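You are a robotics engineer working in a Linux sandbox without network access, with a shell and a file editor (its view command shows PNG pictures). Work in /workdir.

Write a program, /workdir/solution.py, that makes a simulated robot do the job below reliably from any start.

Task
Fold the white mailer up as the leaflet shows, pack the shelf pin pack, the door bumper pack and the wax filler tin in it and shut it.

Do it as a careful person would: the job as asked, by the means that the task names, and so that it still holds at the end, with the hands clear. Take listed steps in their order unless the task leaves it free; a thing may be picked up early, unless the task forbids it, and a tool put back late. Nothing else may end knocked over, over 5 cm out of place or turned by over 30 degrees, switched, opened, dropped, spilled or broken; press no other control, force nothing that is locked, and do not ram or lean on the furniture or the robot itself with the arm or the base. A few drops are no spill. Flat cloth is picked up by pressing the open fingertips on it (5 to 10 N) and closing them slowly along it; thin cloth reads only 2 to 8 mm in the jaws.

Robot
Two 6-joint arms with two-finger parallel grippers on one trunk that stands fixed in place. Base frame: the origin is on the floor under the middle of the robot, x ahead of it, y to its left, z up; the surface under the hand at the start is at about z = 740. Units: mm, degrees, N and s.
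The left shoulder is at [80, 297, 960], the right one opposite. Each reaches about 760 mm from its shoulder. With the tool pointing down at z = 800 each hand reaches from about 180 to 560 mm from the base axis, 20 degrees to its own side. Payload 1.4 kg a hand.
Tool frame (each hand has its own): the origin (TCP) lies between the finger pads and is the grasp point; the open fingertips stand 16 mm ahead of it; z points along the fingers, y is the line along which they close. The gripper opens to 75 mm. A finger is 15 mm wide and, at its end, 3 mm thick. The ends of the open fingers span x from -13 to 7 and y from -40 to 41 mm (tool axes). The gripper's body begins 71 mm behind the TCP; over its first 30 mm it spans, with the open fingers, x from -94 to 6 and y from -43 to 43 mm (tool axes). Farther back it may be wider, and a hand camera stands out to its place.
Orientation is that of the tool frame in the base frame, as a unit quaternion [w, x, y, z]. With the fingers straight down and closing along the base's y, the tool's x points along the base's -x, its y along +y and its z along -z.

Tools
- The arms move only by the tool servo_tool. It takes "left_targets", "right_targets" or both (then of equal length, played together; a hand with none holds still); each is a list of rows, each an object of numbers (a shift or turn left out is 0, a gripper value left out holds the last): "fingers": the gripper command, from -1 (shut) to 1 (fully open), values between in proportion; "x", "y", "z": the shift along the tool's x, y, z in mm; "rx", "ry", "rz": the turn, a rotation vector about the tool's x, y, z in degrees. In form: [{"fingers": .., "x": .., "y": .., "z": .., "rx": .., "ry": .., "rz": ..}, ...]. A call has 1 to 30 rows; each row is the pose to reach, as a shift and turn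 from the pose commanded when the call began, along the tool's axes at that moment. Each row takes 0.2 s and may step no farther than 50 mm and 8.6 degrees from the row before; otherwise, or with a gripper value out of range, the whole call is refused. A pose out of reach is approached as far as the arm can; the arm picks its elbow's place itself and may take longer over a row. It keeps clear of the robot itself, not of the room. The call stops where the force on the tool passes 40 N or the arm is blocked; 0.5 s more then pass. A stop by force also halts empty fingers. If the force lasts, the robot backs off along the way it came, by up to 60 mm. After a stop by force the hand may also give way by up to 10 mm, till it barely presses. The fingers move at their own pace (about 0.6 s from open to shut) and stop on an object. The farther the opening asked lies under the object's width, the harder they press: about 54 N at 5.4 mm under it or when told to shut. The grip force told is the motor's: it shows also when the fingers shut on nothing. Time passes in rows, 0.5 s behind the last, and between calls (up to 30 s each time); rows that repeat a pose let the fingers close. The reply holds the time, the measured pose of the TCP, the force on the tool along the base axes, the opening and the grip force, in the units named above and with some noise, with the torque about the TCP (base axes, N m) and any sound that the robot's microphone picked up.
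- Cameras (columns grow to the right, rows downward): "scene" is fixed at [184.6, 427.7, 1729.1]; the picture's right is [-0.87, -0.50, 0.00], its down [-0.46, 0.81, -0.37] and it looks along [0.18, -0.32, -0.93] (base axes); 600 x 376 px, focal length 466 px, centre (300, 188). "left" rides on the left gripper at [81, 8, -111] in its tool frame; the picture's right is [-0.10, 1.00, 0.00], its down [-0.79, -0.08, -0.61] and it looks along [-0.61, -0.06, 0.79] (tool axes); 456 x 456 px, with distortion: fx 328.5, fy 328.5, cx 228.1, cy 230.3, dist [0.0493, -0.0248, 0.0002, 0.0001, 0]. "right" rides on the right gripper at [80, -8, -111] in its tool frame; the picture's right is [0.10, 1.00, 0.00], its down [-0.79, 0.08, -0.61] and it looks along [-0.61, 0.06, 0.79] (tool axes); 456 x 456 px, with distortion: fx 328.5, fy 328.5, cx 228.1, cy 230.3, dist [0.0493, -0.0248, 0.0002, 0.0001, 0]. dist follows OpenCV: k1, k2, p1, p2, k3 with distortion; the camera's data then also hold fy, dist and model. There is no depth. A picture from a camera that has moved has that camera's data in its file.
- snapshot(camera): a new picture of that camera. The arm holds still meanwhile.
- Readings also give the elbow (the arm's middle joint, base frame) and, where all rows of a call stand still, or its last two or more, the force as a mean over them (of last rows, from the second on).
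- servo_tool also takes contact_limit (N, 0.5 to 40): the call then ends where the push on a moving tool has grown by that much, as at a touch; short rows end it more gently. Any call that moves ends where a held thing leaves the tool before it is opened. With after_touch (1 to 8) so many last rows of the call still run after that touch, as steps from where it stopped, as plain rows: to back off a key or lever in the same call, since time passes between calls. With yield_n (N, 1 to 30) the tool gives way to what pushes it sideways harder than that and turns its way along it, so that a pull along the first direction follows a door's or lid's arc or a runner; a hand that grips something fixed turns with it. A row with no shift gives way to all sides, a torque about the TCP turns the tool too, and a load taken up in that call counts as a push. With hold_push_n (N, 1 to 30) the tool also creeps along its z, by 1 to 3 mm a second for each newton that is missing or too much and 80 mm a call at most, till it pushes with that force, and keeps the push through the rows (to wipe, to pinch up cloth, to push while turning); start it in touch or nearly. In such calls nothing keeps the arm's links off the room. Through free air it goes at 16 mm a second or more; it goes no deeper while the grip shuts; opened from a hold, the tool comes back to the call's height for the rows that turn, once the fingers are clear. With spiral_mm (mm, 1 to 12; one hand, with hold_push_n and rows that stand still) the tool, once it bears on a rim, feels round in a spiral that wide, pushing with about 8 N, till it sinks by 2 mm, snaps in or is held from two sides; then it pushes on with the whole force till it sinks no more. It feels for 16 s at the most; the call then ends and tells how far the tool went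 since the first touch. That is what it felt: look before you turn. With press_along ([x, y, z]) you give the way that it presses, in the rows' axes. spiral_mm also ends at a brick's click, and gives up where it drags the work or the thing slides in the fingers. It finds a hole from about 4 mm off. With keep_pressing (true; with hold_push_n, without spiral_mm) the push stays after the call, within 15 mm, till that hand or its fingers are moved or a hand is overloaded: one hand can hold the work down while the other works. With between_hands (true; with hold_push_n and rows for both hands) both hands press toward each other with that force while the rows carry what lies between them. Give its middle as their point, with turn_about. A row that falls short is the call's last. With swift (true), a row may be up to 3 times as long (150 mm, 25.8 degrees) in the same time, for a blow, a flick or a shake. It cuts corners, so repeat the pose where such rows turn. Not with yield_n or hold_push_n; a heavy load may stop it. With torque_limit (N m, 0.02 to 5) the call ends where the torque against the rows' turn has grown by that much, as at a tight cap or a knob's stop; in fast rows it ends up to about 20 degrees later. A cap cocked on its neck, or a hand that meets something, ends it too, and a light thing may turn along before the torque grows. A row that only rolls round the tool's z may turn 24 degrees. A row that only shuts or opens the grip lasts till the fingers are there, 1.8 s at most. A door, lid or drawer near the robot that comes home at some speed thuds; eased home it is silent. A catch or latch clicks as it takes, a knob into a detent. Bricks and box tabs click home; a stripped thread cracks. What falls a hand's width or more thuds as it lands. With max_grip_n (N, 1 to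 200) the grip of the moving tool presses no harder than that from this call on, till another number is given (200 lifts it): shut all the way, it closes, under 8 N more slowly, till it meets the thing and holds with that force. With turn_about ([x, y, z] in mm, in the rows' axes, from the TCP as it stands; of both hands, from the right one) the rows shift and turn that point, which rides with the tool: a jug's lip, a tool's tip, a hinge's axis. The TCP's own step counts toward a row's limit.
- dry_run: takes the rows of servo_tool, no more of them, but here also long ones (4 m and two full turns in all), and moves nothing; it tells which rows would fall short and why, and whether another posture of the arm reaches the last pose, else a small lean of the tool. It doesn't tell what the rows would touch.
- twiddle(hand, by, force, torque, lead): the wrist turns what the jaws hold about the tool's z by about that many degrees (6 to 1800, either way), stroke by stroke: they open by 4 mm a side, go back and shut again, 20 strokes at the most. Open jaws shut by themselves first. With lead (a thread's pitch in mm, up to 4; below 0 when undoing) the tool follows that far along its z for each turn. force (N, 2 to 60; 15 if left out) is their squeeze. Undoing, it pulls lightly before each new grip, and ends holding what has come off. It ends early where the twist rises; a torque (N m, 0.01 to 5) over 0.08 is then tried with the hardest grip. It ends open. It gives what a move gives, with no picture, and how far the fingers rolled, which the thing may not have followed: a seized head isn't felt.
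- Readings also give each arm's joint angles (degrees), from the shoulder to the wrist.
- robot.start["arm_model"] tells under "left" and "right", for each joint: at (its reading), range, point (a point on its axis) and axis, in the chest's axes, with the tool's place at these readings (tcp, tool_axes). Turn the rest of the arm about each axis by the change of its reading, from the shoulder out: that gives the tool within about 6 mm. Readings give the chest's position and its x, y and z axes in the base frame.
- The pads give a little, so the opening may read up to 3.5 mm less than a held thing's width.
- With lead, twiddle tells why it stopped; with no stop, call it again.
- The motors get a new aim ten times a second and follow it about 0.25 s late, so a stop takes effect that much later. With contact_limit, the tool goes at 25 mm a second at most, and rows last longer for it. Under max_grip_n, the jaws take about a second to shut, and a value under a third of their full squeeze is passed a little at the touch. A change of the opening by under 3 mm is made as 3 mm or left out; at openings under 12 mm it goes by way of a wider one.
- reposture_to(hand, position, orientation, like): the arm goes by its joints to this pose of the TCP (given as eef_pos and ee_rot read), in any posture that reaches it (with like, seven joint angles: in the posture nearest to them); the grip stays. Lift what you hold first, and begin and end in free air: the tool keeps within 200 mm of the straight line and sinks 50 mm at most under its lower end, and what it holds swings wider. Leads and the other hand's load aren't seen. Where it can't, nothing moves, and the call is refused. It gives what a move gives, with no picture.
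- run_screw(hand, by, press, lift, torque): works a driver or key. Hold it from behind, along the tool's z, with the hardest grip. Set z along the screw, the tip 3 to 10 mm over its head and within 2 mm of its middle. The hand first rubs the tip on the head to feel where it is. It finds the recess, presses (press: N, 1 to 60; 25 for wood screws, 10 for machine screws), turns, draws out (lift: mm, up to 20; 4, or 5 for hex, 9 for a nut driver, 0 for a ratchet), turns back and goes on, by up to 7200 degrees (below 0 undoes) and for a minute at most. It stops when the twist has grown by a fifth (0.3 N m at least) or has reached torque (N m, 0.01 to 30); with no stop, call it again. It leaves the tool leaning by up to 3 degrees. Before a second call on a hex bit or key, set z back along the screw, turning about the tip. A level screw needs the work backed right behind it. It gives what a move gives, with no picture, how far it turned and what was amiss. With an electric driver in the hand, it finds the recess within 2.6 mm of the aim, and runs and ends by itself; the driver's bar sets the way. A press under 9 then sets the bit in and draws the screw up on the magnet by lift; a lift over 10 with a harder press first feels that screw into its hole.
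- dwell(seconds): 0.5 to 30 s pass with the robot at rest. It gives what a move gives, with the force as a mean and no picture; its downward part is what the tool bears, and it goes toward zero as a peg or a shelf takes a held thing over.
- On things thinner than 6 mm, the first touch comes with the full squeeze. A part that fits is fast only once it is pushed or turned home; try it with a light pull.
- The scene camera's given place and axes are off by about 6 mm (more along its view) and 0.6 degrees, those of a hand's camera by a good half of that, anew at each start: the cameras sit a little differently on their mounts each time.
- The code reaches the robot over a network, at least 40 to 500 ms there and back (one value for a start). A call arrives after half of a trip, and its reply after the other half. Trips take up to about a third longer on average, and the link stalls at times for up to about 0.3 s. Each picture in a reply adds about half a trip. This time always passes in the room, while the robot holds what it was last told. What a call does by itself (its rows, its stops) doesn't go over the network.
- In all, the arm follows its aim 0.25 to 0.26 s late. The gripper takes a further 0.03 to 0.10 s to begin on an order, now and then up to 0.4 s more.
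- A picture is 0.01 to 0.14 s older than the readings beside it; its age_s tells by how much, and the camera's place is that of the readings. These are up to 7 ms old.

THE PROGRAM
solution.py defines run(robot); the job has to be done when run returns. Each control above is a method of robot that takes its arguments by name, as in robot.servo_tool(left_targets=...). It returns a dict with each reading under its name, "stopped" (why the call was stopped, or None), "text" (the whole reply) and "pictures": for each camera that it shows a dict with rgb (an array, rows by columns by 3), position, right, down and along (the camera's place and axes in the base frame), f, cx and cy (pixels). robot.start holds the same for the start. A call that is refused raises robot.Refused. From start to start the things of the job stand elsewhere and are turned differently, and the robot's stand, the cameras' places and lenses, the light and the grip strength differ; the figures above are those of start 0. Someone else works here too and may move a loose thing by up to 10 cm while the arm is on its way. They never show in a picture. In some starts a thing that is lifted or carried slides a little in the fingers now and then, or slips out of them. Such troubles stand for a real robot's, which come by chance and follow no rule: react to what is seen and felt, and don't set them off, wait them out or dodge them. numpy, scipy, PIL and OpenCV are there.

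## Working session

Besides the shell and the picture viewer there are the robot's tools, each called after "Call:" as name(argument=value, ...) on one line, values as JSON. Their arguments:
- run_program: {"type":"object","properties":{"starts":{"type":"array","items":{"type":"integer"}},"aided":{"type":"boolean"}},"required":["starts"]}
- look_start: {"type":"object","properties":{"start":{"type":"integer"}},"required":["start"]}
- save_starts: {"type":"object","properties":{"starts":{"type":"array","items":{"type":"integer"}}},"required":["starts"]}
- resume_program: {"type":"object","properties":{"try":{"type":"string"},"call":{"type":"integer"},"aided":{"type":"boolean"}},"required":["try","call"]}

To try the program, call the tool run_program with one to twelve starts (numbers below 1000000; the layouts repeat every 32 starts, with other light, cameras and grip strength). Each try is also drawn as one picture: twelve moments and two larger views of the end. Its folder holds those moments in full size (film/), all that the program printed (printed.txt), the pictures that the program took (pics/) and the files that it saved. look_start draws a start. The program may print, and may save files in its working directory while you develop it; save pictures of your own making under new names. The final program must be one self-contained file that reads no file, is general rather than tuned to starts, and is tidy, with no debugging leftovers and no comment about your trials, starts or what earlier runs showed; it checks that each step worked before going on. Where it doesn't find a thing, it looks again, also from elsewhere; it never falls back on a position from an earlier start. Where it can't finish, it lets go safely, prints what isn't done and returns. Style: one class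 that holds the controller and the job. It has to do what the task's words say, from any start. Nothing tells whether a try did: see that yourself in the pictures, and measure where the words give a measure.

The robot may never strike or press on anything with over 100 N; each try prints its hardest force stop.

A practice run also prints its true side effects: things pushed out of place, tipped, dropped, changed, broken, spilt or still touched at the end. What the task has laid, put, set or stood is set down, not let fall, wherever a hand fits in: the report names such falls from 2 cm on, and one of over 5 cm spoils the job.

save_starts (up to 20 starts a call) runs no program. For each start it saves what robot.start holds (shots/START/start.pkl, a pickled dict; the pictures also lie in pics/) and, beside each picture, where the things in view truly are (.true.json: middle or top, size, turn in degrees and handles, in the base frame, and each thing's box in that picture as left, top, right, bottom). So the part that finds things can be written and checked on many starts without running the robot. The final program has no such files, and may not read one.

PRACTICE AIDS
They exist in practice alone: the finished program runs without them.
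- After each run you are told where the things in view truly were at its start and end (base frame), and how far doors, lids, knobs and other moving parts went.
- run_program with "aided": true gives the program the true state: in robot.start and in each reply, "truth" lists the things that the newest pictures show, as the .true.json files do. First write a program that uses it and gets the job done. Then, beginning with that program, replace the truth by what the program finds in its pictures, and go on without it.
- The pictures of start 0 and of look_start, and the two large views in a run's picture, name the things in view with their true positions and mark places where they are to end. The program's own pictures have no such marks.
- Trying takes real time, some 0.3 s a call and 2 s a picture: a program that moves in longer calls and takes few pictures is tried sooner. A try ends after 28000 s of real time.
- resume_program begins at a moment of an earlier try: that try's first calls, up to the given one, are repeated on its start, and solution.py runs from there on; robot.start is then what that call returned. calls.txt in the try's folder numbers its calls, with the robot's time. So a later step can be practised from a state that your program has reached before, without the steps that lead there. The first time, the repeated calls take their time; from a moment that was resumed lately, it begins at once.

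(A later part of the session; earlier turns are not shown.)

```bash
cd /workdir && cat src/a_math.py
```

```text
"""Folds a roll-end mailer from its flat blank, packs three things in it and shuts it.

Units are mm, degrees and N. The box frame stands on the table under the middle of the
mailer's floor, with +y toward the lid; its +x side is called right. A hinge frame has x
along the unfolded flap, y along the crease and z toward the inside of the box.
"""
import re

import cv2
import numpy as np
from scipy.ndimage import map_coordinates
from scipy.optimize import least_squares
from scipy.spatial.transform import Rotation

L, R = 'left', 'right'
SIGN = {L: 1, R: -1}
TABLE = 740.0
TIP = np.array([2.5, 0.0, 16.0])                    # middle between the fingertips, tool frame
PALM = np.array([6.0, 0.0, -71.0])                  # front edge of the gripper's body
LIMITS = np.array([[-148, 173], [-88, 118], [2, 175], [-88, 88], [2, 178], [-118, 118]], float)
STICTION = np.array([0.38, 0.9, 0.7, 0.5, 0.28, 0.42])   # how far each joint trails its aim
STIFFNESS = np.array([80.0, 80, 80, 10, 10, 10])         # N m per radian
DOWN = np.diag([-1.0, 1, -1])
PINS, BUMPERS, TIN = 'shelf pin pack', 'door bumper pack', 'wax filler tin'
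SIZES = {PINS: (45, 70, 18), BUMPERS: (42, 60, 17), TIN: (48, 48, 18)}
BERTHS = {PINS: (-42, 0, -90, (28, 32), -9),        # place in the box, the hand's heading there, how far it may
          BUMPERS: (28, -19, 0, (18, 36), -3),      # lean that way, and its tilt away from the nearest wall
          TIN: (36, 29, -90, (40, 40), 3)}


def sin(a):
    return np.sin(np.radians(a))


def cos(a):
    return np.cos(np.radians(a))


def wrap(a):
    return (a + 180) % 360 - 180


def norm(v):
    return np.linalg.norm(v, axis=-1)


def heading(v):
    return np.degrees(np.arctan2(v[1], v[0]))


def pose(rot=np.eye(3), p=(0, 0, 0)):
    T = np.eye(4)
    T[:3, :3], T[:3, 3] = rot, p
    return T


def shift(x=0, y=0, z=0):
    return pose(p=(x, y, z))


def rx(a):
    return pose([[1, 0, 0], [0, cos(a), -sin(a)], [0, sin(a), cos(a)]])


def ry(a):
    return pose([[cos(a), 0, sin(a)], [0, 1, 0], [-sin(a), 0, cos(a)]])


def rz(a):
    return pose([[cos(a), -sin(a), 0], [sin(a), cos(a), 0], [0, 0, 1]])


def turn(v):
    return pose(Rotation.from_rotvec(np.radians(v)).as_matrix())


def turn_of(T):
    return np.degrees(Rotation.from_matrix(T[:3, :3]).as_rotvec())


def inv(T):
    return pose(T[:3, :3].T, -T[:3, :3].T @ T[:3, 3])


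def apply(T, p):
    return np.asarray(p, float) @ T[:3, :3].T + T[:3, 3]


def blend(A, B, t):
    """The tool pose a share t of the way from A to B, with the fingertips going straight."""
    T = A @ turn(t * turn_of(inv(A) @ B))
    return shift(*((1 - t) * apply(A, TIP) + t * apply(B, TIP) - apply(T, TIP))) @ T


def flat(x, y, yaw):
    return shift(x, y, TABLE) @ rz(yaw)


def unflat(T):
    return np.array([T[0, 3], T[1, 3], heading(T[:3, 0])])


def tool(camera, lean=0, toward=0):
    """Tool pose with the fingertips at the origin, pointing down, the camera at heading
    `camera`; its body then leans by `lean` to the heading `toward`."""
    return rz(toward) @ ry(lean) @ rz(camera - toward - 180) @ pose(DOWN) @ shift(*-TIP)


def links(hand, q):
    """Frames of the six joints and of the tool."""
    s = SIGN[hand]
    steps = [shift(60, 300 * s, 960) @ rz(-s * q[0]), shift(20) @ ry(q[1]),
             shift(z=264) @ ry(q[2] - 90), shift(245, 0, 60) @ ry(q[3] - 90),
             shift(z=-74) @ rx(s * (q[4] - 90)), rz(s * q[5]) @ pose(DOWN), shift(44, 0, 166.3)]
    frames = [steps[0]]
    for step in steps[1:]:
        frames.append(frames[-1] @ step)
    return frames


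def forward(hand, q):
    return links(hand, q)[-1]


def inverse(hand, T):
    """Joint angles for a tool pose, and how much room is left to any limit of the arm."""
    s = SIGN[hand]
    w = apply(T, [-44, 0, -166.3]) - [60, 300 * s, 960]
    azimuth = heading(w)
    local = rz(-azimuth) @ T
    yaw = np.degrees(np.arcsin(np.clip(local[1, 2], -1, 1)))
    pitch = heading([-local[2, 2], -local[0, 2]])
    roll = heading((rx(-yaw) @ ry(-pitch) @ local @ pose(DOWN))[:3, 0])
    out, up = norm(w[:2]) - 20 + 74 * sin(pitch), w[2] + 74 * cos(pitch)
    upper, fore, span = 264, np.hypot(245, 60), np.hypot(out, up)
    inner = np.clip((upper ** 2 + span ** 2 - fore ** 2) / (2 * upper * span), -1, 1)
    bend = np.clip((span ** 2 - upper ** 2 - fore ** 2) / (2 * upper * fore), -1, 1)
    shoulder = heading([up, out]) - np.degrees(np.arccos(inner))
    elbow = np.degrees(np.arccos(bend)) + heading([245, 60])
    q = np.array([-s * azimuth, shoulder, elbow, pitch - shoulder - elbow + 180, 90 + s * yaw, s * roll])
    return q, min((q - LIMITS[:, 0]).min(), (LIMITS[:, 1] - q).min(), (upper + fore - span) / 2)


def jacobian(hand, q, point):
    """Metres that a point of the tool moves per radian of each joint."""
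    s, F = SIGN[hand], links(hand, q)
    axes = [-s * F[0][:3, 2], F[1][:3, 1], F[2][:3, 1], F[3][:3, 1], s * F[4][:3, 0], -s * F[5][:3, 2]]
    return np.cross(axes, apply(F[6], point) - [f[:3, 3] for f in F[:6]]).T / 1000


def spheres(hand, q):
    """Middles and radii of balls that roughly cover the forearm, the hand and its camera."""
    F = links(hand, q)
    middles = list(apply(F[6], [[0, 0, 0], [81, 8 * SIGN[hand], -111], [-44, 0, -60], [-44, 0, -120]]))
    middles += [F[4][:3, 3], F[3][:3, 3], (F[2][:3, 3] + F[3][:3, 3]) / 2]
    return np.array(middles), np.array([20, 30, 62, 55, 48, 45, 45])


def headroom(T):
    """How high the gripper's body and its camera stay over the table."""
    corners = [(x, y, -71) for x in (-94, 6) for y in (-43, 43)] + [(102, y, z) for y in (-29, 29) for z in (-99, -129)]
    return apply(T, corners)[:, 2].min() - TABLE


def clearance(q):
    """Least gap between the two arms, and between either and the robot's own bench."""
    balls = [spheres(hand, angles) for hand, angles in q.items()]
    gaps = [(np.hypot(np.maximum(p[:, 0] - 165, 0), np.maximum(p[:, 2] - 845, 0)) - r).min() for p, r in balls]
    if len(balls) == 2:
        (a, ra), (b, rb) = balls
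        gaps.append((norm(a[:, None] - b) - ra[:, None] - rb).min())
    return min(gaps)


def build_panels():
    """name: (parent, hinge frame in the parent's frame, outline in its own frame)."""
    def mirrored(half):
        return half + [(x, -y) for x, y in half[::-1]]

    def sided(points, s):
        return [(x, s * y) for x, y in points][::s]

    ear = [(0, 2.5), (55.9, 2.5), (55.9, 46.7), (31.5, 60.2), (0, 62.4)]
    wing = [(0, 1.6), (18.7, 7.6), (28.7, 15.6), (38.7, 27.1), (55.7, 53.6), (55.7, 93.4), (0, 112.9)]
    panels = {
        'floor': (None, shift(z=1.5), mirrored([(-93.2, -61.5), (93.2, -61.5)])),
        'front': ('floor', shift(y=-61.5) @ rz(-90),
                  mirrored([(0, -90), (64.3, -90), (64.3, -10.5), (56.9, -7.4), (53.8, -0.1)])),
        'back': ('floor', shift(y=61.5) @ rz(90), mirrored([(0, -90), (64.9, -90)])),
        'lid': ('back', shift(64.9), mirrored([(0, -81.3), (119.9, -81.3)])),
        'tuck': ('lid', shift(119.9), mirrored([(0, -77), (36.7, -76.2), (51, -70.3), (56.9, -56)]))}
    for side, s in ((R, 1), (L, -1)):
        panels[side + ' outer'] = ('floor', shift(93.2 * s) @ rz(90 - 90 * s), mirrored([(0, -62.7), (65, -62.7)]))
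        panels[side + ' top'] = (side + ' outer', shift(65), mirrored([(0, -58.7), (6.8, -58.7)]))
        panels[side + ' inner'] = (side + ' top', shift(6.8), mirrored(
            [(0, -58.7), (61.3, -55.7), (61.3, -43), (65, -42), (65, -23), (61.3, -22)]))
        panels[side + ' front ear'] = ('front', shift(y=90 * s) @ rz(90 * s), sided(ear, -s))
        panels[side + ' back ear'] = ('back', shift(y=-90 * s) @ rz(-90 * s), sided(ear, s))
        panels[side + ' wing'] = ('lid', shift(y=-81.3 * s) @ rz(-90 * s), sided(wing, s))
    return panels


PANELS = build_panels()


class Trouble(Exception):
    """A step cannot be carried out or did not work."""
```

```bash
cd /workdir && cat src/b_motion.py
```

```text
class Job:
    def __init__(self, robot):
        self.robot = robot
        self.reply = robot.start
        self.offset = {h: np.zeros(6) for h in SIGN}      # true joint angles minus their readings
        self.sent = {h: self.read(h) for h in SIGN}       # the pose that the robot was last told
        self.q = {h: self.joints(h) for h in SIGN}        # the true joint angles last aimed at
        self.way = {h: np.zeros(6) for h in SIGN}         # the way that each joint last went
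        self.trim = {h: np.zeros(6) for h in SIGN}
        self.force = {h: np.zeros(3) for h in SIGN}       # what each hand is to press with ...
        self.contact = {h: TIP for h in SIGN}             # ... at this point of the tool
        self.gap = {h: 75.0 for h in SIGN}
        self.heard = ''
        self.box = np.eye(4)
        self.angle = dict.fromkeys(PANELS, 0.0)
        self.things = {}                                  # name: (x, y, yaw) of what is still to be packed
        self.near = self.far = self.left = 0              # how far the table is known to be free

    # ---------------------------------------------------------------- arms

    def read(self, hand):
        w, x, y, z = self.reply[hand + '_ee_rot']
        return pose(Rotation.from_quat([x, y, z, w]).as_matrix(), self.reply[hand + '_eef_pos'])

    def joints(self, hand):
        return inverse(hand, self.read(hand))[0] + self.offset[hand]

    def actual(self, hand):
        return forward(hand, self.joints(hand))

    def aim(self, hand):
        return forward(hand, self.q[hand])

    def opening(self, hand):
        return self.reply[hand + '_finger_gap']

    def solve(self, hand, T):
        q, room = inverse(hand, T)
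        if room < 1:
            raise Trouble(f'the {hand} hand cannot reach {T[:3, 3].round()}')
        return q

    def choose(self, hand, options, poses, room=6, over=0):
        """The first option whose poses the hand reaches with room to spare and with its body
        that much over the table, else the roomiest."""
        return max(options, key=lambda option: min(
            room, *(min(inverse(hand, T)[1], headroom(T) - over) for T in poses(*option))))

    def play(self, paths, gaps=None, forces=None, **options):
        """Runs paths of true joint angles. The aims lead the soft joints by their friction
        and by what it takes to press with the wanted force."""
        aims, fingers = {}, {}
        for hand, path in paths.items():
            before = self.force[hand]
            after = np.array((forces or {}).get(hand, before), float)
            aims[hand] = [inverse(hand, self.sent[hand])[0]]
            for i, q in enumerate(path):
                last = self.force[hand]
                self.force[hand] = before + (after - before) * min(1, (i + 1) / np.clip(len(path) - 1, 1, 3))
                self.way[hand] = np.clip(self.way[hand] + (q - self.q[hand]) / 0.2, -1, 1)
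                self.q[hand] = q
                J = jacobian(hand, q, self.contact[hand])
                give = np.degrees(np.r_[self.force[hand] @ J[:, :3], min(last, self.force[hand], key=norm) @ J[:, 3:]] / STIFFNESS)
                aim = q - self.offset[hand] + STICTION * self.way[hand] + self.trim[hand] + give
                for _ in range(20):                       # the robot takes no aim that lies in its bench
                    if not norm(give) or clearance({hand: aim}) > 4:
                        break
                    aim[3:] -= give[3:] / 20
                aims[hand].append(np.clip(aim, LIMITS[:, 0] + 1, LIMITS[:, 1] - 1))
            wanted = (gaps or {}).get(hand)
            fingers[hand] = np.broadcast_to(self.gap[hand] if wanted is None else wanted, len(path))
            self.gap[hand] = fingers[hand][-1]
        self.stream([{h: (forward(h, aims[h][i + 1]), fingers[h][i]) for h in paths}
                     for i in range(len(path))], options)

    def stream(self, rows, options):
        """Sends rows of {hand: (pose, opening)} in as many calls as it takes. A stop makes both
        hands forget their aims; after a harmless one they take them up again."""
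        idle = {h: (self.sent[h], self.gap[h]) for h in SIGN if h not in rows[0]}
        for _ in range(40):
            fine, before = [], self.sent
            for row in rows:
                steps = [inv(before[h]) @ T for h, (T, _) in row.items()]
                n = int(max(max(norm(D[:3, 3]) / 45, norm(turn_of(D)) / 8.2) for D in steps)) + 1
                fine += [{h: (blend(before[h], T, (i + 1) / n), gap) for h, (T, gap) in row.items()} for i in range(n)]
                before = {h: T for h, (T, _) in row.items()}
            targets = {}
            for row in fine[:30]:
                for hand, (T, gap) in row.items():
                    D = inv(self.sent[hand]) @ T
                    values = dict(zip(('x', 'y', 'z', 'rx', 'ry', 'rz'), map(float, [*D[:3, 3], *turn_of(D)])))
                    if hand not in idle:
                        values['fingers'] = float(np.clip(gap / 37.5 - 1, -1, 1))
                    targets.setdefault(hand + '_targets', []).append(values)
            self.reply = self.robot.servo_tool(**targets, **options)
            self.heard += self.reply.get('heard', '')
            stopped = self.reply['stopped']
            short = [key for key in self.reply if 'out of reach' in key]
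            done = min(30, len(fine))
            self.sent.update({hand: T for hand, (T, _) in fine[done - 1].items()})
            lost = [hand for hand in SIGN if stopped or any(hand in key for key in short)]
            self.sent.update({hand: self.read(hand) for hand in lost})
            if short or (stopped and 'left the tool' not in stopped):
                for hand in lost:
                    self.q[hand], self.force[hand] = self.joints(hand), np.zeros(3)
                raise Trouble(stopped or f'{short[0]}: {self.reply[short[0]]}')
            rows = fine[done:]
            if stopped:
                found = re.search(r'row (\d+)', stopped)
                rows = [{**idle, **row} for row in fine[min(int(found[1]) if found else done, len(fine) - 1):]]
                options = {key: value for key, value in options.items() if key != 'max_grip_n'}
            if not rows:
                return
        raise Trouble('a move does not come to its end')

    def move_both(self, goals, gaps=None, forces=None, step=30, swing=6, by_joints=False, wait=0, **options):
        """Leads each hand through its list of poses; an opening may be given for each pose."""
        gaps = gaps or {}
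        paths, fingers = {h: [] for h in goals}, {h: [] for h in goals}
        at, opening = {h: self.aim(h) for h in goals}, dict(self.gap)
        for k in range(len(next(iter(goals.values())))):
            def between(h, t):
                if by_joints:
                    return forward(h, (1 - t) * inverse(h, at[h])[0] + t * self.solve(h, goals[h][k]))
                return blend(at[h], goals[h][k], t)

            parts = [inv(between(h, i / 4)) @ between(h, (i + 1) / 4) for h in goals for i in range(4)]
            n = int(4 * max(max(norm(D[:3, 3]) / step, norm(turn_of(D)) / swing) for D in parts) - 1e-3) + 1
            for h in goals:
                paths[h] += [self.solve(h, between(h, (i + 1) / n)) for i in range(n)]
                if np.ndim(gaps.get(h)):
                    fingers[h] += list(np.linspace(opening[h], gaps[h][k], n + 1)[1:])
                    opening[h] = gaps[h][k]
                else:
                    fingers[h] += [self.gap[h] if gaps.get(h) is None else gaps[h]] * n
                at[h] = goals[h][k]
        self.play({h: p + p[-1:] * wait for h, p in paths.items()},
                  {h: f + f[-1:] * wait for h, f in fingers.items()}, forces, **options)

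    def move(self, hand, poses, gap=None, force=None, **options):
        self.move_both({hand: poses if isinstance(poses, list) else [poses]}, {hand: gap},
                       None if force is None else {hand: force}, **options)

    def press(self, hand, down, rows=4):
        self.play({hand: [self.q[hand]] * rows}, forces={hand: (0, 0, -down)})

    def fingers(self, hand, gap, rows=2, **options):
        self.play({hand: [self.q[hand]] * rows}, {hand: gap}, **options)

    def dwell(self, seconds):
        """A crease that is held for a while keeps more of its bend."""
        self.reply = self.robot.dwell(seconds=seconds)
        self.heard += self.reply.get('heard', '')

    def grip(self, hand, newtons):
        """Shuts the fingers where they are and tells the opening."""
        self.fingers(hand, 0, rows=4, max_grip_n=newtons)
        return self.opening(hand)

    def settle(self, hand):
        """Works off what is left of the hand's error in free air."""
        for _ in range(2):
            if norm(apply(self.actual(hand), TIP) - apply(self.aim(hand), TIP)) < 1.2:
                return
            error = self.q[hand] - self.joints(hand)
            slack = inverse(hand, self.sent[hand])[0] - inverse(hand, self.read(hand))[0]
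            self.way[hand] = np.where(abs(error) > 0.08, np.sign(error), np.clip(slack / STICTION, -1, 1))
            self.trim[hand] += np.where(error * slack > 0, np.clip(slack - STICTION * self.way[hand], -1, 1)
                                        * (abs(slack) > STICTION), 0)
            self.play({hand: [self.q[hand]]})

    def relax(self, hand):
        """Aims the hand at where it is, so that it no longer strains at what it touches."""
        self.q[hand], self.way[hand], self.trim[hand] = self.joints(hand), np.zeros(6), np.zeros(6)
        self.play({hand: [self.q[hand]] * 2}, forces={hand: (0, 0, 0)})

    def close_in(self, goals, most):
        """Moves the aims on by what the loaded fingertips fall short of their goals."""
        for _ in range(2):
            lag = {h: apply(T, TIP) - apply(self.actual(h), TIP) for h, T in goals.items()}
            self.move_both({h: [shift(*np.clip(lag[h], -np.array(most), most)) @ self.aim(h)] for h in goals}, step=8, wait=1)

    def raised(self, T, height):
        return shift(z=max(0, TABLE + height - apply(T, TIP)[2])) @ T

    def travel(self, goals, gaps=None, height=100, **options):
        """Takes hands up to a height, across and down to their goals; round by their own
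        sides where the direct way is too narrow."""
        for hand in goals:
            self.trim[hand], self.contact[hand] = np.zeros(6), TIP
        if any(norm(self.force[h]) or apply(self.aim(h), TIP)[2] < TABLE + height - 5 for h in goals):
            self.move_both({h: [self.raised(self.aim(h), height)] for h in goals}, forces={h: (0, 0, 0) for h in goals})
        stops = {h: [self.raised(T, height), T] for h, T in goals.items()}
        over = {h: self.solve(h, stops[h][0]) for h in goals}
        room = [clearance({**self.q, **{h: (1 - t) * self.q[h] + t * over[h] for h in goals}}) for t in np.linspace(0, 1, 15)]
        if min(room) < min(room[0], room[-1], 8) - 3:
            stops = {h: [self.aside(h)] + stops[h] for h in goals}
        self.move_both(stops, gaps, step=42, swing=8, by_joints=True, **options)

    def aside(self, hand):
        return shift(270, 400 * SIGN[hand], TABLE + 200) @ tool(180)

    def park(self, *hands, height=100):
        self.travel({h: self.aside(h) for h in hands}, height=height)

    # ---------------------------------------------------------------- the mailer's geometry

    def hinge(self, name, angle=None, box=None):
        """Frame of a panel's crease."""
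        parent, frame, _ = PANELS[name]
        if parent is None:
            return (self.box if box is None else box) @ frame
        return self.panel(parent, angle, box) @ frame

    def panel(self, name, angle=None, box=None):
        return self.hinge(name, angle, box) @ ry(-(angle or self.angle)[name])

    def across(self, H, x, z, tilt, along=0, lean=0, aside=0):
        """Tool pose that closes across the crease H. The point `aside` from the middle of the
        fingertips toward the crease's parent lies at (x, z), and `along` farther from the robot
        than the crease's origin. The body tilts over the parent and leans toward the robot."""
        away = np.sign(H[0, 1] - H[1, 1] / 3)
        return H @ shift(x, along * away, z) @ ry(-tilt) @ shift(aside) @ tool(-90 * away, lean, -90 * away)
```

```bash
cd /workdir && cat src/d_steps.py
```

```text
    # ---------------------------------------------------------------- folding

    def pinch_up(self, hand, name, width, tilt, along=0, lean=0):
        """Creases a flap that lies on the table or stands at a slope: one fingertip presses on
        the crease, the other takes the flap's edge, and the hand tilts about the first."""
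        H, start = self.hinge(name), self.angle[name]
        span = width * cos(start) + 2
        wide = min(74, span + (7 if start < 10 else 16))

        def at(t, gap, height=0.0):
            return self.across(H, -3, 0.5 + height, t, along, lean, gap / 2)

        def tips():
            """Heights of the fingertip on the crease and of the one at the edge."""
            T = self.actual(hand)
            out = T[:3, 1] * np.sign(T[:3, 1] @ H[:3, 0]) * self.opening(hand) / 2
            return apply(T, TIP)[2] - out[2], apply(T, TIP)[2] + out[2]

        level = 2
        self.travel({hand: at(level, wide, 10 + width * sin(start))}, {hand: wide}, max_grip_n=16)
        self.move(hand, at(level, wide, 7), step=12)
        self.settle(hand)
        self.move(hand, at(level, wide, -0.5), step=4)
        self.contact[hand] = apply(inv(self.aim(hand)) @ H, [-3, along * np.sign(H[0, 1]), 0])
        self.press(hand, 16)
        if start < 10:
            crease = tips()[0]
            self.move(hand, at(-7, wide, 5), swing=3)
            table = tips()[1]
            level = np.degrees((table - crease) / wide)
            for _ in range(3):
                self.move(hand, at(level, wide), swing=2)
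                miss = 0.5 - (tips()[1] - tips()[0] - table + crease)
                if abs(miss) < 0.3:
                    break
                level += np.degrees(miss / wide)
        if start < 10:
            self.move(hand, at(level, span - 2), gap=width - 4.5, wait=4)
        else:
            self.move(hand, at(level, span - 2), gap=0, wait=4, max_grip_n=10)
        self.fingers(hand, 0, 3, max_grip_n=10)
        self.note(f'pinched {np.array(tips()) - TABLE}', hand)
        span = max(self.opening(hand) + 2, span - 8)
        self.move(hand, [at(t, span) for t in np.linspace(level, tilt, 9)[1:]], swing=4)
        self.note('tilted', hand)
        self.dwell(3)
        free = min(74, width + 12)
        self.move(hand, at(tilt, free), gap=75, force=(0, 0, -4), wait=1)
        self.move(hand, [at(tilt, free, 8), at(tilt / 2, free, 14), at(0, free, 18)], force=(0, 0, 0))
        self.angle[name] = 0.6 * (start + tilt) - 7

    def stand_up(self, hand, name, width, along, leans):
        """Folds a flap so far over that it springs back to upright; ends holding it."""
        for tilt in (46, 66):
            self.pinch_up(hand, name, width, tilt, along, leans[0])
            self.look_at(hand, name)
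        H, depth, start = self.hinge(name), width - 30, self.angle[name]

        def at(a, lean, out=0.0):
            return self.across(H, (depth + out) * cos(a), (depth + out) * sin(a), a - 90, along, lean)

        start, lean = self.choose(hand, [(start + more, lean) for more in (2, 8, 14, 20) for lean in leans],
                                  lambda a, lean: [at(a, lean, 36), at(a, lean)])
        self.move(hand, at(start, lean, 36), gap=40)
        self.move(hand, at(start, lean), step=8)
        self.note(f'at {start:.0f} {lean}', hand)
        self.grip(hand, 35)
        self.note('gripped', hand)
        held = self.adopt(hand, name)
        H = self.hinge(name)
        self.move(hand, [H @ ry(-a) @ held for a in np.linspace(self.angle[name], 156, 20)], force=(0, 0, -4), wait=1)
        self.note('over', hand)
        self.dwell(8)
        self.move(hand, [H @ ry(-a) @ held for a in range(150, 94, -5)], force=(0, 0, 0))
        self.note('back', hand)
        self.angle[name] = 88

    def adopt(self, hand, name):
        """Takes the mailer's place and the flap's angle from the hand that holds the flap
        by its faces. Tells the hand's pose in the flap's frame."""
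        T = inv(self.hinge(name)) @ self.actual(hand)
        x, _, z = apply(T, TIP)
        self.angle[name] = heading([-T[0, 2], -T[2, 2]])
        self.box = shift(*(x - z * cos(self.angle[name]) / sin(self.angle[name])) * self.hinge(name)[:3, 0]) @ self.box
        return inv(self.panel(name)) @ self.actual(hand)

    def let_go(self, hand, gap=26, rise=45):
        self.fingers(hand, gap)
        self.move(hand, self.aim(hand) @ shift(z=-rise), force=(0, 0, 0))

    def carry(self, hands, stops):
        """Slides the mailer through poses (x, y, yaw) by what the hands hold of it."""
        held, path, at = {h: inv(self.box) @ self.aim(h) for h in hands}, [self.box], unflat(self.box)
        for stop in stops:
            n = int(abs(stop[2] - at[2]) / 10) + 1
            path += [flat(*(at + (np.array(stop) - at) * (i + 1) / n)) for i in range(n)]
            at = np.array(stop, float)
        self.move_both({h: [shift(z=3) @ B @ held[h] for B in path] + [path[-1] @ held[h]] for h in hands},
                       forces={h: (0, 0, 0) for h in hands}, step=16, swing=4)
        self.box = path[-1]

    def hold_down(self, hand, x, y, lean=35, toward=0, newtons=14):
        """Pins the mailer to the table with shut fingertips at (x, y) of the box frame."""
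        T = self.box @ shift(x, y, 2) @ tool(-90, lean, toward)
        self.travel({hand: shift(z=12) @ T}, {hand: 0}, max_grip_n=20)
        self.move(hand, T, step=6)
        self.press(hand, newtons)

    def twist_in(self, hand, name, radius, height, top, rest):
        """Takes an upright flap from above and rolls it about its crease, to `top` and back."""
        H = self.hinge(name)
        up = np.sign(H[2, 1])

        def at(a, rise=0.0):
            return H @ ry(-a) @ shift(radius, up * (height + rise)) @ rx(-90 * up) @ tool(180)

        start = self.angle[name]
        self.travel({hand: at(start, 45)}, {hand: 36}, height=apply(at(0, 55), TIP)[2] - TABLE)
        self.note('above', hand)
        self.move(hand, at(start), step=12)
        self.note('down', hand)
        self.grip(hand, 30)
        self.note('gripped', hand)
        self.move(hand, [at(a) for a in np.linspace(start, top, 24)[1:]], swing=8, wait=1)
        self.note('over', hand)
        self.dwell(8)
        self.move(hand, [at(a) for a in np.linspace(top, rest, 10)[1:]], swing=8)
        self.let_go(hand, 22)
        self.angle[name] = rest

    def raise_back(self, hand):
        """Turns the back wall upright by the ear on the hand's side and keeps it there, pressed
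        to the table. It takes two grips, as the wrist cannot follow a whole right angle."""
        def at(*where):
            return self.fin(hand, *where)

        for _ in range(4):
            start = self.angle['back']
            slant, = self.choose(hand, [(k,) for k in range(44, 92, 2)],
                                 lambda k: [at(start, k), self.raised(at(start, k, 36), 75)], room=4)
            top = min(92, 144 - slant)
            self.travel({hand: at(start, slant, 36)}, {hand: 30}, height=75)
            self.move(hand, at(start, slant), step=8)
            self.note(f'at {start} {slant}', hand)
            self.grip(hand, 50)
            self.note('gripped', hand)
            self.contact[hand] = apply(inv(self.aim(hand)) @ self.hinge('back'), [0, 90 * SIGN[hand], 0])
            self.move(hand, [at(a, slant) for a in np.linspace(start, top, 16)[1:]], force=(0, 0, -1), wait=1)
            self.note('raised', hand)
            if top == 92:
                break
            self.dwell(5)
            self.angle['back'] = 0.6 * top - 6
            self.move(hand, [at(a, slant) for a in np.linspace(top, self.angle['back'], 7)[1:]], force=(0, 0, 0))
            self.let_go(hand, rise=36)
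            self.look_at(hand, 'back')
        self.angle['back'] = 90

    def lift_side(self, hand):
        """Takes the creased inner wall by its faces and swings the whole side upright."""
        H, bend = self.hinge(hand + ' outer'), max(self.angle[hand + ' inner'] + 3, 34)

        def at(a, most, lean, reach=36.0):
            slope = min(a + bend, most)
            x, z = 71.8 * cos(a) + reach * cos(slope), 71.8 * sin(a) + reach * sin(slope)
            return self.across(H, x, z, slope - 90, 0, lean)

        way = self.choose(hand, [(most, lean) for most in (104, 96, 89, 82) for lean in (24, 18, 30)],
                          lambda *way: [at(0, *way, 90), at(0, *way), at(85, *way)], over=18)
        self.travel({hand: at(0, *way, 90)}, {hand: 28})
        self.move(hand, at(0, *way), step=10)
        self.note(way, hand)
        self.grip(hand, 30)
        self.note('gripped', hand)
        self.move(hand, [at(a, *way) for a in range(5, 86, 5)], step=12)
        self.note('lifted', hand)
        self.dwell(4)
        self.move(hand, [at(a, *way) for a in range(75, 44, -10)], step=14)
        self.fingers(hand, 50)
        self.move(hand, at(45, *way, 85))
        self.angle[hand + ' outer'] = 42

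    def roll_side(self, hand):
        """One finger pushes the inner wall over the top while the other drops outside the outer
        wall; the palm then presses the tabs home as the jaws close on both walls."""
        H, rest, bend = self.hinge(hand + ' outer'), self.angle[hand + ' outer'], self.angle[hand + ' inner'] + 3

        def at(outer, bent, tilt, gap, lean, along, off=2.0):
            frame = ry(-outer) @ shift(65) @ ry(-bent / 4) @ shift(6.8) @ ry(-bent * 3 / 4)
            x, _, z = apply(frame, (50, 0, -off))
            return self.across(H, x, z, -tilt, along, lean, gap / 2)

        def astride(z, gap):
            return self.across(H, 2 - gap / 2, z, 0, 24, 47)

        over = [(rest, bend, 45, 58, 25, 10, 22), (rest, bend, 48, 58, 28, 14), (60, bend + 3, 48, 60, 34, 20),
                (80, bend + 8, 46, 64, 40, 23), (92, 45, 42, 68, 45, 24), (93, 70, 30, 70, 47, 24), (93, 95, 16, 66, 47, 24),
                (92, 120, 6, 56, 47, 24), (91, 140, 0, 42, 47, 24), (90, 155, 0, 30, 47, 24)]
        self.move(hand, [shift(z=35) @ at(*over[0]), at(*over[0])], gap=58)
        self.move(hand, [at(*k) for k in over[1:]], gap=[k[3] for k in over[1:]], step=9, swing=4)
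        self.snap(R if hand == L else L)
        self.note('rolled', hand)
        self.move(hand, astride(16, 10.5), gap=[10], step=3, wait=2, force=(0, 0, -3), max_grip_n=50)
        self.grip(hand, 50)
        self.note('shut', hand)
        self.relax(hand)
        self.relax(hand)
        self.note(f'relaxed {turn_of(inv(astride(18, 10.5)) @ self.actual(hand))}', hand)
        self.fingers(hand, 15)
        self.heard, self.contact[hand] = '', PALM
        T = shift(z=TABLE + 72 - apply(self.aim(hand), PALM)[2]) @ self.aim(hand)
        self.move(hand, T, wait=2)
        self.note('open', hand)
        for newtons in (12, 20, 25, 29, 32, 35, 38, 41):
            self.move(hand, T, gap=9.8, force=self.box[:3, :3] @ (0, newtons / 5, -newtons), wait=5)
            self.note(f'{newtons} err {norm(self.read(hand)[:3, 3] - self.sent[hand][:3, 3]):.0f}', hand)
            if 'click' in self.heard or norm(self.reply[hand + '_force']) > 36:
                break
        self.press(hand, 8, 4)
        if 'click' not in self.heard:
            raise Trouble('no click')
        self.angle.update({hand + part: 90 for part in (' outer', ' top', ' inner', ' front ear', ' back ear')})

    def fin(self, hand, a, slant, back=0.0):
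        """Tool pose that holds the back ear on the hand's side while the back wall stands at `a`."""
        aside = SIGN[hand] * (90 + 26 * cos(self.angle[hand + ' back ear']))
        return self.hinge('back') @ ry(-a) @ shift(30, aside, 26) @ ry(90 - slant) @ tool(180) @ shift(z=-back)

    def step_turn(self):
        """Turns the blank till its front wall lies to the right, where the left hand can fold it."""
        self.locate()
        corners = np.vstack(self.footprint(self.box))
        self.near, self.far, self.left = corners[:, 0].min(), max(corners[:, 0].max(), 685), max(corners[:, 1].max(), 340)
        for _ in range(6):
            x, y, yaw = unflat(self.box)
            goal_x = max(410, self.near + 70)
            for goal_y in np.arange(150, self.left - 85, 10):
                goal_yaw = np.interp(goal_y, [150, 300], [-5, 20])
                stops = [(x, goal_y, yaw)] * int(goal_y > y + 10) + [(goal_x, goal_y, goal_yaw)]
                if self.room(self.route(stops)) > min(48, self.room([self.box]) - 2):
                    break
            self.note(f'goal {goal_x:.0f} {goal_y:.0f} {goal_yaw:.0f} room {self.room(self.route(stops)):.0f}')
            if abs(x - goal_x) < 20 and abs(y - goal_y) < 30 and abs(yaw - goal_yaw) < 10:
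                return self.park(R)
            self.drag(self.route(stops))
            self.travel({h: self.raised(self.aim(h), 100) for h in SIGN})
            self.locate()
        raise Trouble('the blank does not turn')

    def step_front(self):
        self.locate()
        self.stand_up(L, 'front', 64.3, -35, (0, 6, 12, 18))
        self.angle.update({'left front ear': -15, 'right front ear': -15})

    def step_carry(self):
        self.carry([L], [(400, 200, -50), (385, YC, -90)])
        self.let_go(L)

    def step_front_ears(self):
        self.locate()
        self.hold_down(R, 200, 25, 38)
        for side in (R, L):
            self.look_at(L, 'front')
            self.look_at(L, side + ' front ear')
            self.twist_in(L, side + ' front ear', 34, 38, 154, 92)

    def step_back_ears(self):
        for side in (R, L):
            self.locate()
            self.stand_up(L, side + ' back ear', 55.9, 34, (16, 22))
            self.let_go(L)

    def step_crease_sides(self):
        self.park(R)
        for side in (R, L):
            self.locate()
            self.pinch_up(L, side + ' inner', 65, 52, along=33, lean=10)
            self.look_at(L, side + ' inner')

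    def step_back(self):
        self.locate()
        self.hold_down(R, 128, -25, 42)
        self.raise_back(L)

    def step_hand_over(self):
        self.locate()
        self.press(L, 5)
        self.look_at(R, 'right back ear')
        self.travel({R: self.fin(R, 90, 44, 50)}, {R: 34})
        self.move(R, self.fin(R, 90, 44), step=8)
        self.grip(R, 50)
        self.note('gripped', R)
        self.contact[R] = apply(inv(self.aim(R)) @ self.hinge('back'), [0, -90, 0])
        self.carry([L, R], [(412, self.box[1, 3], -90)])
        self.let_go(L)
        H = self.hinge('back')
        self.move(R, H @ ry(4) @ inv(H) @ self.aim(R), force=(0, 0, -10), wait=3)
        self.snap('scene')
        self.note('held', R)

    def step_left_lift(self):
        self.locate()
        self.look_at(L, 'left inner')
        self.lift_side(L)

    def step_left_roll(self):
        self.look_at(L, 'left outer')
        self.look_at(L, 'left inner')
        self.roll_side(L)
        self.grip(L, 30)
        self.let_go(R)

    def step_right_lift(self):
        self.locate()
        self.look_at(R, 'right inner')
        self.lift_side(R)
        self.carry([L], [(385, 120, -90)])
        self.press(L, 10)

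    def step_right_roll(self):
        self.locate()
        self.look_at(R, 'right outer')
        self.look_at(R, 'right inner')
        self.roll_side(R)
        self.let_go(R, 24)
        self.snap(R)

    def footprint(self, box):
        """Outlines of all panels, seen from above."""
        return [apply(self.panel(name, box=box), np.c_[outline, np.zeros(len(outline))])[:, :2]
                for name, (_, _, outline) in PANELS.items()]

    def route(self, stops):
        """Poses that lead the mailer through stops (x, y, yaw), kept between the robot's bench
        and whatever stands at the back of the table."""
        path, at = [], unflat(self.box)
        for stop in stops:
            change = np.array(stop) - at
            n = int(max(abs(change[2]) / 8, norm(change[:2]) / 25)) + 1
            for x, y, yaw in at + np.outer(np.arange(1, n + 1) / n, change):
                xs = np.vstack(self.footprint(flat(0, 0, yaw)))[:, 0]
                path.append(flat(np.clip(x, 176 - xs.min(), self.far - xs.max()), y, yaw))
            at = at + change
        return path

    def room(self, path):
        """How near the mailer comes to the middle of a loose thing along a path."""
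        return min([-cv2.pointPolygonTest(outline.astype(np.float32), (float(x), float(y)), True)
                    for box in path for outline in self.footprint(box) for x, y, _ in self.things.values()] + [999])

    def pointing(self, hand, p):
        """Tool pose that points down at p and leans toward the shoulder as far as the reach calls for."""
        back = np.array([60, 300 * SIGN[hand]]) - p[:2]
        return shift(*p) @ tool(heading(back) - 70 * SIGN[hand], np.interp(norm(back), [330, 680], [0, 52]), heading(back))

    def drag(self, path):
        """Slides the flat blank along as much of a path as two pressed fingertips can do at one go."""
        path, options = [self.box] + path, {}
        spots = [(x, y) for x in (-200, -125, -60, 0, 60, 125, 200) for y in (-95, -30, 30, 95, 185, 270)
                 if abs(x) <= (200 if abs(y) < 50 else 125 if y < 100 else 60 if y < 200 else 0)]
        for hand in SIGN:
            options[hand] = []
            for spot in spots:
                poses, balls = [], []
                for p in (apply(box, (*spot, 2)) for box in path):
                    q, room = inverse(hand, self.pointing(hand, p))
                    if room < 15 or clearance({hand: q}) < 20 or p[0] < self.near + 15 or p[1] > self.left - 15:
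                        break
                    poses.append(forward(hand, q))
                    balls.append(spheres(hand, q))
                options[hand].append((np.array(spot), poses, balls))
        best = (0, 0, None)
        for a, left, left_balls in options[L]:
            for b, right, right_balls in options[R]:
                gaps = [min((norm(p[:, None] - q) - r[:, None] - s).min(), p[0, 1] - q[0, 1] - 60)
                        for (p, r), (q, s) in zip(left_balls, right_balls)]
                n = np.argmax(np.array(gaps + [0]) < 15)
                best = max(best, (n, -abs(norm(a - b) - 240) - norm(a + b - (0, 90)) / 4, {L: left[:n], R: right[:n]}),
                           key=lambda choice: choice[:2])
        n, _, poses = best
        if n < 2:
            raise Trouble('the hands find no hold to slide the blank')
        self.travel({h: shift(z=12) @ poses[h][0] for h in SIGN}, {L: 0, R: 0}, max_grip_n=20)
        self.move_both({h: poses[h][:1] for h in SIGN}, step=5)
        self.play({h: [self.q[h]] * 4 for h in SIGN}, forces={h: (0, 0, -10) for h in SIGN})
        self.note('pressed', L)
        self.move_both({h: poses[h][1:] for h in SIGN}, step=14, wait=1)
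        self.close_in({h: poses[h][-1] for h in SIGN}, (20, 20, 0))
        self.note('dragged', L)
        self.note('dragged', R)
        self.play({h: [self.joints(h)] * 2 for h in SIGN}, forces={h: (0, 0, 0) for h in SIGN})
        self.box = path[n - 1]
```

```bash
cd /workdir && cat src/e_pack.py src/f_lid.py
```

```text
    # ---------------------------------------------------------------- packing

    @staticmethod
    def clasp(x, y, way, lean, tilt=0):
        """Tool pose that holds a thing on the table at (x, y) and leans to the heading `way`."""
        return flat(x, y, way) @ shift(z=5 + abs(tilt) * 0.4) @ rx(tilt) @ shift(-lean / 6) @ tool(0, lean)

    def gate(self):
        """A pose beside the box from which the right hand gets both into it and round its lid."""
        return shift(z=110) @ self.clasp(self.box[0, 3], self.box[1, 3] - 270, 195, 30)

    def fits(self, T, rise=55):
        """Whether the right hand gets from the gate down to a pose without touching the mailer."""
        (low, room), (high, more) = inverse(R, T), inverse(R, shift(z=rise) @ T)
        if min(room, more) < 3 or headroom(T) < 18 or clearance({**self.q, R: low}) < 8:
            return False
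        balls = [spheres(R, q) for q in [low, *np.linspace(high, inverse(R, self.gate())[0], 8)]]
        middles, radii = np.vstack([p for p, _ in balls]), np.hstack([r + 8 for _, r in balls])
        for name, (_, _, outline) in PANELS.items():
            frame = self.panel(name)
            p = apply(inv(frame), middles)
            beyond = np.maximum(0, np.maximum(np.min(outline, 0) - p[:, :2], p[:, :2] - np.max(outline, 0)))
            if frame[2, 2] < 0.99 and (np.hypot(norm(beyond), p[:, 2]) < radii).any():
                return False
        return True

    def clasps(self, name):
        """The (heading, lean) with which the right hand can take a thing, the easiest first."""
        x, y, yaw = self.things[name]
        home = heading([60 - x, -300 - y])
        ways = home + np.arange(-80, 81, 20) if name == TIN else (yaw + 90, yaw - 90)
        options = [(way, lean) for way in ways for lean in range(0, 37, 6) if self.fits(self.clasp(x, y, way, lean))]
        return sorted(options, key=lambda option: abs(wrap(option[0] - home)) + abs(option[1] - 27))

    def holds(self, name):
        return abs(self.opening(R) - SIZES[name][0]) < 8

    def pick(self, name, way, lean):
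        """Takes a thing from the table to the gate; tells whether it arrived."""
        T = self.clasp(*self.things[name][:2], way, lean)
        self.travel({R: shift(z=55) @ T}, {R: 75}, height=55)
        turned = self.things[name][2]
        self.spot(name)
        x, y, yaw = self.things[name]
        T = self.clasp(x, y, way + (wrap(2 * (yaw - turned)) / 2 if name != TIN else 0), lean)
        if not self.fits(T):
            return False
        self.move(R, shift(z=24) @ T, gap=SIZES[name][0] + 24)
        self.settle(R)
        self.move(R, T, step=8, wait=1)
        self.grip(R, 18)
        self.note('gripped', R)
        self.move(R, shift(z=55) @ T, step=15)
        if self.holds(name):
            self.move(R, self.gate(), by_joints=True, step=24)
        return self.holds(name)

    def put(self, name, T, height):
        """Sets the held thing down from a height; tells whether it was still held then."""
        self.move(R, shift(z=height) @ T, by_joints=True, step=24)
        self.settle(R)
        if not self.holds(name):
            return False
        self.move(R, shift(z=10) @ T, step=14)
        self.move(R, T, step=4, wait=1)
        self.note('down', R)
        held = self.holds(name)
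        self.fingers(R, SIZES[name][0] + 9, 3)
        self.move(R, shift(z=height) @ T, step=18)
        return held

    def free_spot(self, name, sliding):
        """The nearest place right of the mailer where a thing is out of the way and in easy reach."""
        outlines = [outline.astype(np.float32) for outline in self.footprint(self.box)]
        start = np.array(self.things[name][:2])
        others = [other[:2] for key, other in self.things.items() if key != name]

        def merit(p):
            room = [norm(p - np.array(other)) - 35 for other in others]
            room += [norm(np.linspace(start, p, 12) - other).min() - 10 for other in others if sliding]
            room += [-cv2.pointPolygonTest(outline, p, True) for outline in outlines]
            return min(*room, 50) - norm(p - start) / 100

        spots = [(x, y) for x in np.arange(max(self.near + 35, 330), 570, 10.0) for y in (-125.0, -90.0)[:1 + sliding]]
        return max([p for p in spots if norm(p - np.array([60, -300])) < 485], key=merit)

    def fetch(self, name):
        """Brings a thing to a free spot, turned for an easy grip; draws it nearer with a
        fingertip if no grip reaches it."""
        options = self.clasps(name)
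        spot = self.free_spot(name, not options)
        if options:
            way, lean = options[0]
            if self.pick(name, way, lean):
                self.put(name, self.clasp(*spot, heading([60 - spot[0], -300 - spot[1]]), lean), 55)
            return
        start = np.array(self.things[name][:2])
        way, home = spot - start, heading((60, -300) - start)
        touch = shift(*start + 8 * way / norm(way), TABLE + SIZES[name][2])
        poses = (touch @ tool(home + aside + roll, lean, home + aside)
                 for lean in (20, 32, 44, 52, 58, 63) for aside in (0, 20, 40) for roll in (0, 85, -85))
        T = next((T for T in poses if self.fits(T, 16) and self.fits(shift(*way) @ T, 16)), None)
        if T is None:
            raise Trouble(f'the {name} lies out of reach')
        self.travel({R: shift(z=16) @ T}, {R: 0}, height=SIZES[name][2] + 16, max_grip_n=20)
        self.move(R, T, step=5)
        self.press(R, 5)
        self.move(R, shift(*way) @ T, step=14, wait=1)
        self.note('drawn', R)
        self.relax(R)
        self.move(R, shift(z=40) @ self.aim(R))

    def pack(self, name):
        x, y, way, (least, most), tilt = BERTHS[name]
        for _ in range(8):
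            self.move(R, self.gate(), by_joints=True, step=42, swing=8)
            self.locate()
            options = [option for option in self.clasps(name) if least - 6 <= option[1] <= most + 6]
            if not options:
                self.fetch(name)
                continue
            grasp = min(options, key=lambda option: abs(option[1] - np.clip(option[1], least, most)))
            self.note(f'{name} {grasp}')
            if self.pick(name, *grasp):
                T = shift(z=3.5) @ self.clasp(*apply(self.box, (x, y, 0))[:2], unflat(self.box)[2] + way,
                                              np.clip(grasp[1], least, most), tilt)
                beside = shift(-25, -150, 95) @ T
                self.move(R, beside, by_joints=True, step=24)
                done = self.put(name, T, 95)
                self.snap(R)
                self.move(R, beside)
                if done:
                    self.packed[name] = self.things.pop(name)
                    return
        raise Trouble(f'the {name} does not get into the mailer')

    def step_pack(self):
        self.packed = {}
        self.let_go(L, 24)
        self.park(L)
        self.travel({R: self.gate()})
        self.locate()
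        for name in SIZES:
            self.pack(name)
            self.report()
        self.move(R, self.gate(), by_joints=True, step=42, swing=8)

    # ---------------------------------------------------------------- shutting

    def slide(self, hand, x, y):
        """Slides the box by the side wall on the hand's side."""
        T = self.across(self.hinge(hand + ' outer'), -3.4, 44, 0, -14, 26)
        self.travel({hand: shift(z=40) @ T}, {hand: 36})
        self.move(hand, T, step=10)
        self.grip(hand, 40)
        self.carry([hand], [(x, y, -90)])
        self.let_go(hand, 30, 40)

    def pin(self, hand):
        """Holds the box down with shut fingers laid on the front end of a side wall."""
        side = 90 + 90 * SIGN[hand] - 15 * -SIGN[hand]
        T = self.box @ shift(-80 * SIGN[hand], -34, 69) @ tool(side + 80 * SIGN[hand], 58, side)
        self.travel({hand: shift(z=14) @ T}, {hand: 0}, max_grip_n=20)
        self.settle(hand)
        self.move(hand, T, step=5)
        self.press(hand, 9)
        self.note('pinned', hand)

    def fold_wing(self, hand):
        name = hand + ' wing'
        H, start = self.hinge(name), self.angle[name]
        up = np.sign(H[2, 1])

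        def at(a, back=0.0):
            return H @ ry(-a) @ shift(36, up * 82) @ rx(-90 * up) @ tool(0, 38) @ shift(z=-back)

        self.travel({hand: at(start, 45)}, {hand: 40}, height=185)
        self.move(hand, at(start), step=10)
        self.grip(hand, 35)
        self.note('gripped', hand)
        self.move(hand, [at(a) for a in np.linspace(start, 153, 24)[1:]], swing=7, wait=1)
        self.note('over', hand)
        self.snap('scene')
        self.dwell(8)
        self.move(hand, [at(a) for a in np.linspace(153, 92, 10)[1:]], swing=7)
        self.let_go(hand, 24)
        self.note('free', hand)
        self.angle[name] = 90

    def step_wings(self):
        for hand, other in ((R, L), (L, R)):
            self.locate()
            self.slide(hand, 385, 35 * SIGN[hand])
            self.move(hand, shift(0, 60 * SIGN[hand], 20) @ self.aim(hand))
            self.locate()
            self.pin(other)
            self.fold_wing(hand)
            self.look_at(hand, hand + ' wing')
            if hand == R:
                self.park(R, L)

    def step_tuck(self):
        self.locate()
        lid, start = self.angle['lid'], self.angle['tuck']

        def at(lid, a, back=0.0, along=0):
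            H = self.hinge('tuck', {**self.angle, 'lid': lid})
            return self.across(H, (38 + back) * cos(a), (38 + back) * sin(a), a - 90, along, 40)

        self.travel({L: at(lid, start, 14, -100)}, {L: 50}, height=215)
        self.move(L, at(lid, start), step=14)
        self.grip(L, 35)
        self.note('gripped', L)
        self.move(L, [at(*stage) for stage in np.linspace((lid, start), (-14, 90), 16)[1:]], wait=1)
        self.note('over', L)
        self.snap('scene')
        self.dwell(7)
        self.move(L, [at(*stage) for stage in np.linspace((-14, 90), (3, 47), 7)[1:]])
        self.fingers(L, 30)
        self.move(L, at(3, 47, 28))
        self.angle.update(lid=0, tuck=46)
        self.look_at(L, 'tuck')
        self.look_at(L, 'lid')

    def jaws(self, lid, bend, depth, slack=0.0, reach=34):
        """Tool pose and opening with one fingertip on the tuck and the other behind the lid,
        `depth` under their crease."""
        near, far = apply(ry(-bend), (reach, 0, -1.5))[::2], np.array([-depth, -1.5 - slack])
        H = self.hinge('tuck', {**self.angle, 'lid': lid})
        return self.across(H, *near, heading(far - near), 0, 32, norm(far - near) / 2), norm(far - near)

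    def step_lid(self):
        def follow(down, *stages):
            poses, gaps = zip(*(self.jaws(*stage) for stage in stages))
            self.move(L, list(poses), gap=list(gaps), force=(0, 0, -down), step=5, swing=3, wait=1)
            self.note(f'{stages[-1]}', L)

        lid, bend = self.angle['lid'], self.angle['tuck']
        first = (lid, bend, -34 * cos(bend), 12)
        T, gap = self.jaws(*first)
        self.move(L, [shift(-20, 0, 25) @ self.aim(L), shift(-50, 0, 40) @ T, shift(-20, 0, 32) @ T, shift(z=14) @ T], gap=gap, max_grip_n=40)
        self.settle(L)
        follow(0, first, (14, bend + 8, -34 * cos(bend + 8), 11))
        follow(2, (18, 72, -10, 10), (18, 90, 0, 8), (18, 105, 11, 5), (18, 120, 23, 2), (18, 135, 35), (18, 140, 36))
        follow(2, (26, 132, 36), (36, 124, 36))
        self.travel({R: shift(0, -60, 30) @ self.aim(R)}, height=85)
        follow(3, (50, 118, 36), (62, 115, 36))
        follow(3, (74, 112, 36))
        T = self.aim(L)
        self.close_in({L: T}, (6, 6, 12))
        self.note('closed in', L)
        self.snap(R)
        lead = self.aim(L) @ inv(T)

        def at(lid, tilt, gap):
            H = self.hinge('tuck', {**self.angle, 'lid': lid})
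            return lead @ self.across(H, -36, -1.5, tilt - lid - 90, 0, 32, -gap / 2)

        self.move(L, [at(75, 25, 48), at(76, 10, 58)], gap=[48, 58], step=4, swing=3, wait=1)
        self.note('released', L)
        self.snap(R)
        self.move(L, [at(82, 0, 58), at(90, 0, 58)], step=4, swing=3, wait=1)
        self.note('down', L)
        self.heard = ''
        for newtons in (7, 12, 20):
            self.press(L, newtons, 6)
            self.note(newtons, L)
            if self.heard:
                break
        self.snap(R)
        self.move(L, shift(z=70) @ self.aim(L), force=(0, 0, 0), step=8)
        self.dwell(3)
        self.note('free', L)
        self.snap(R)

    STEPS = ['turn', 'front', 'carry', 'front_ears', 'crease_sides', 'back_ears', 'back', 'hand_over', 'left_lift', 'left_roll', 'right_lift', 'right_roll', 'pack', 'wings', 'tuck', 'lid']
```

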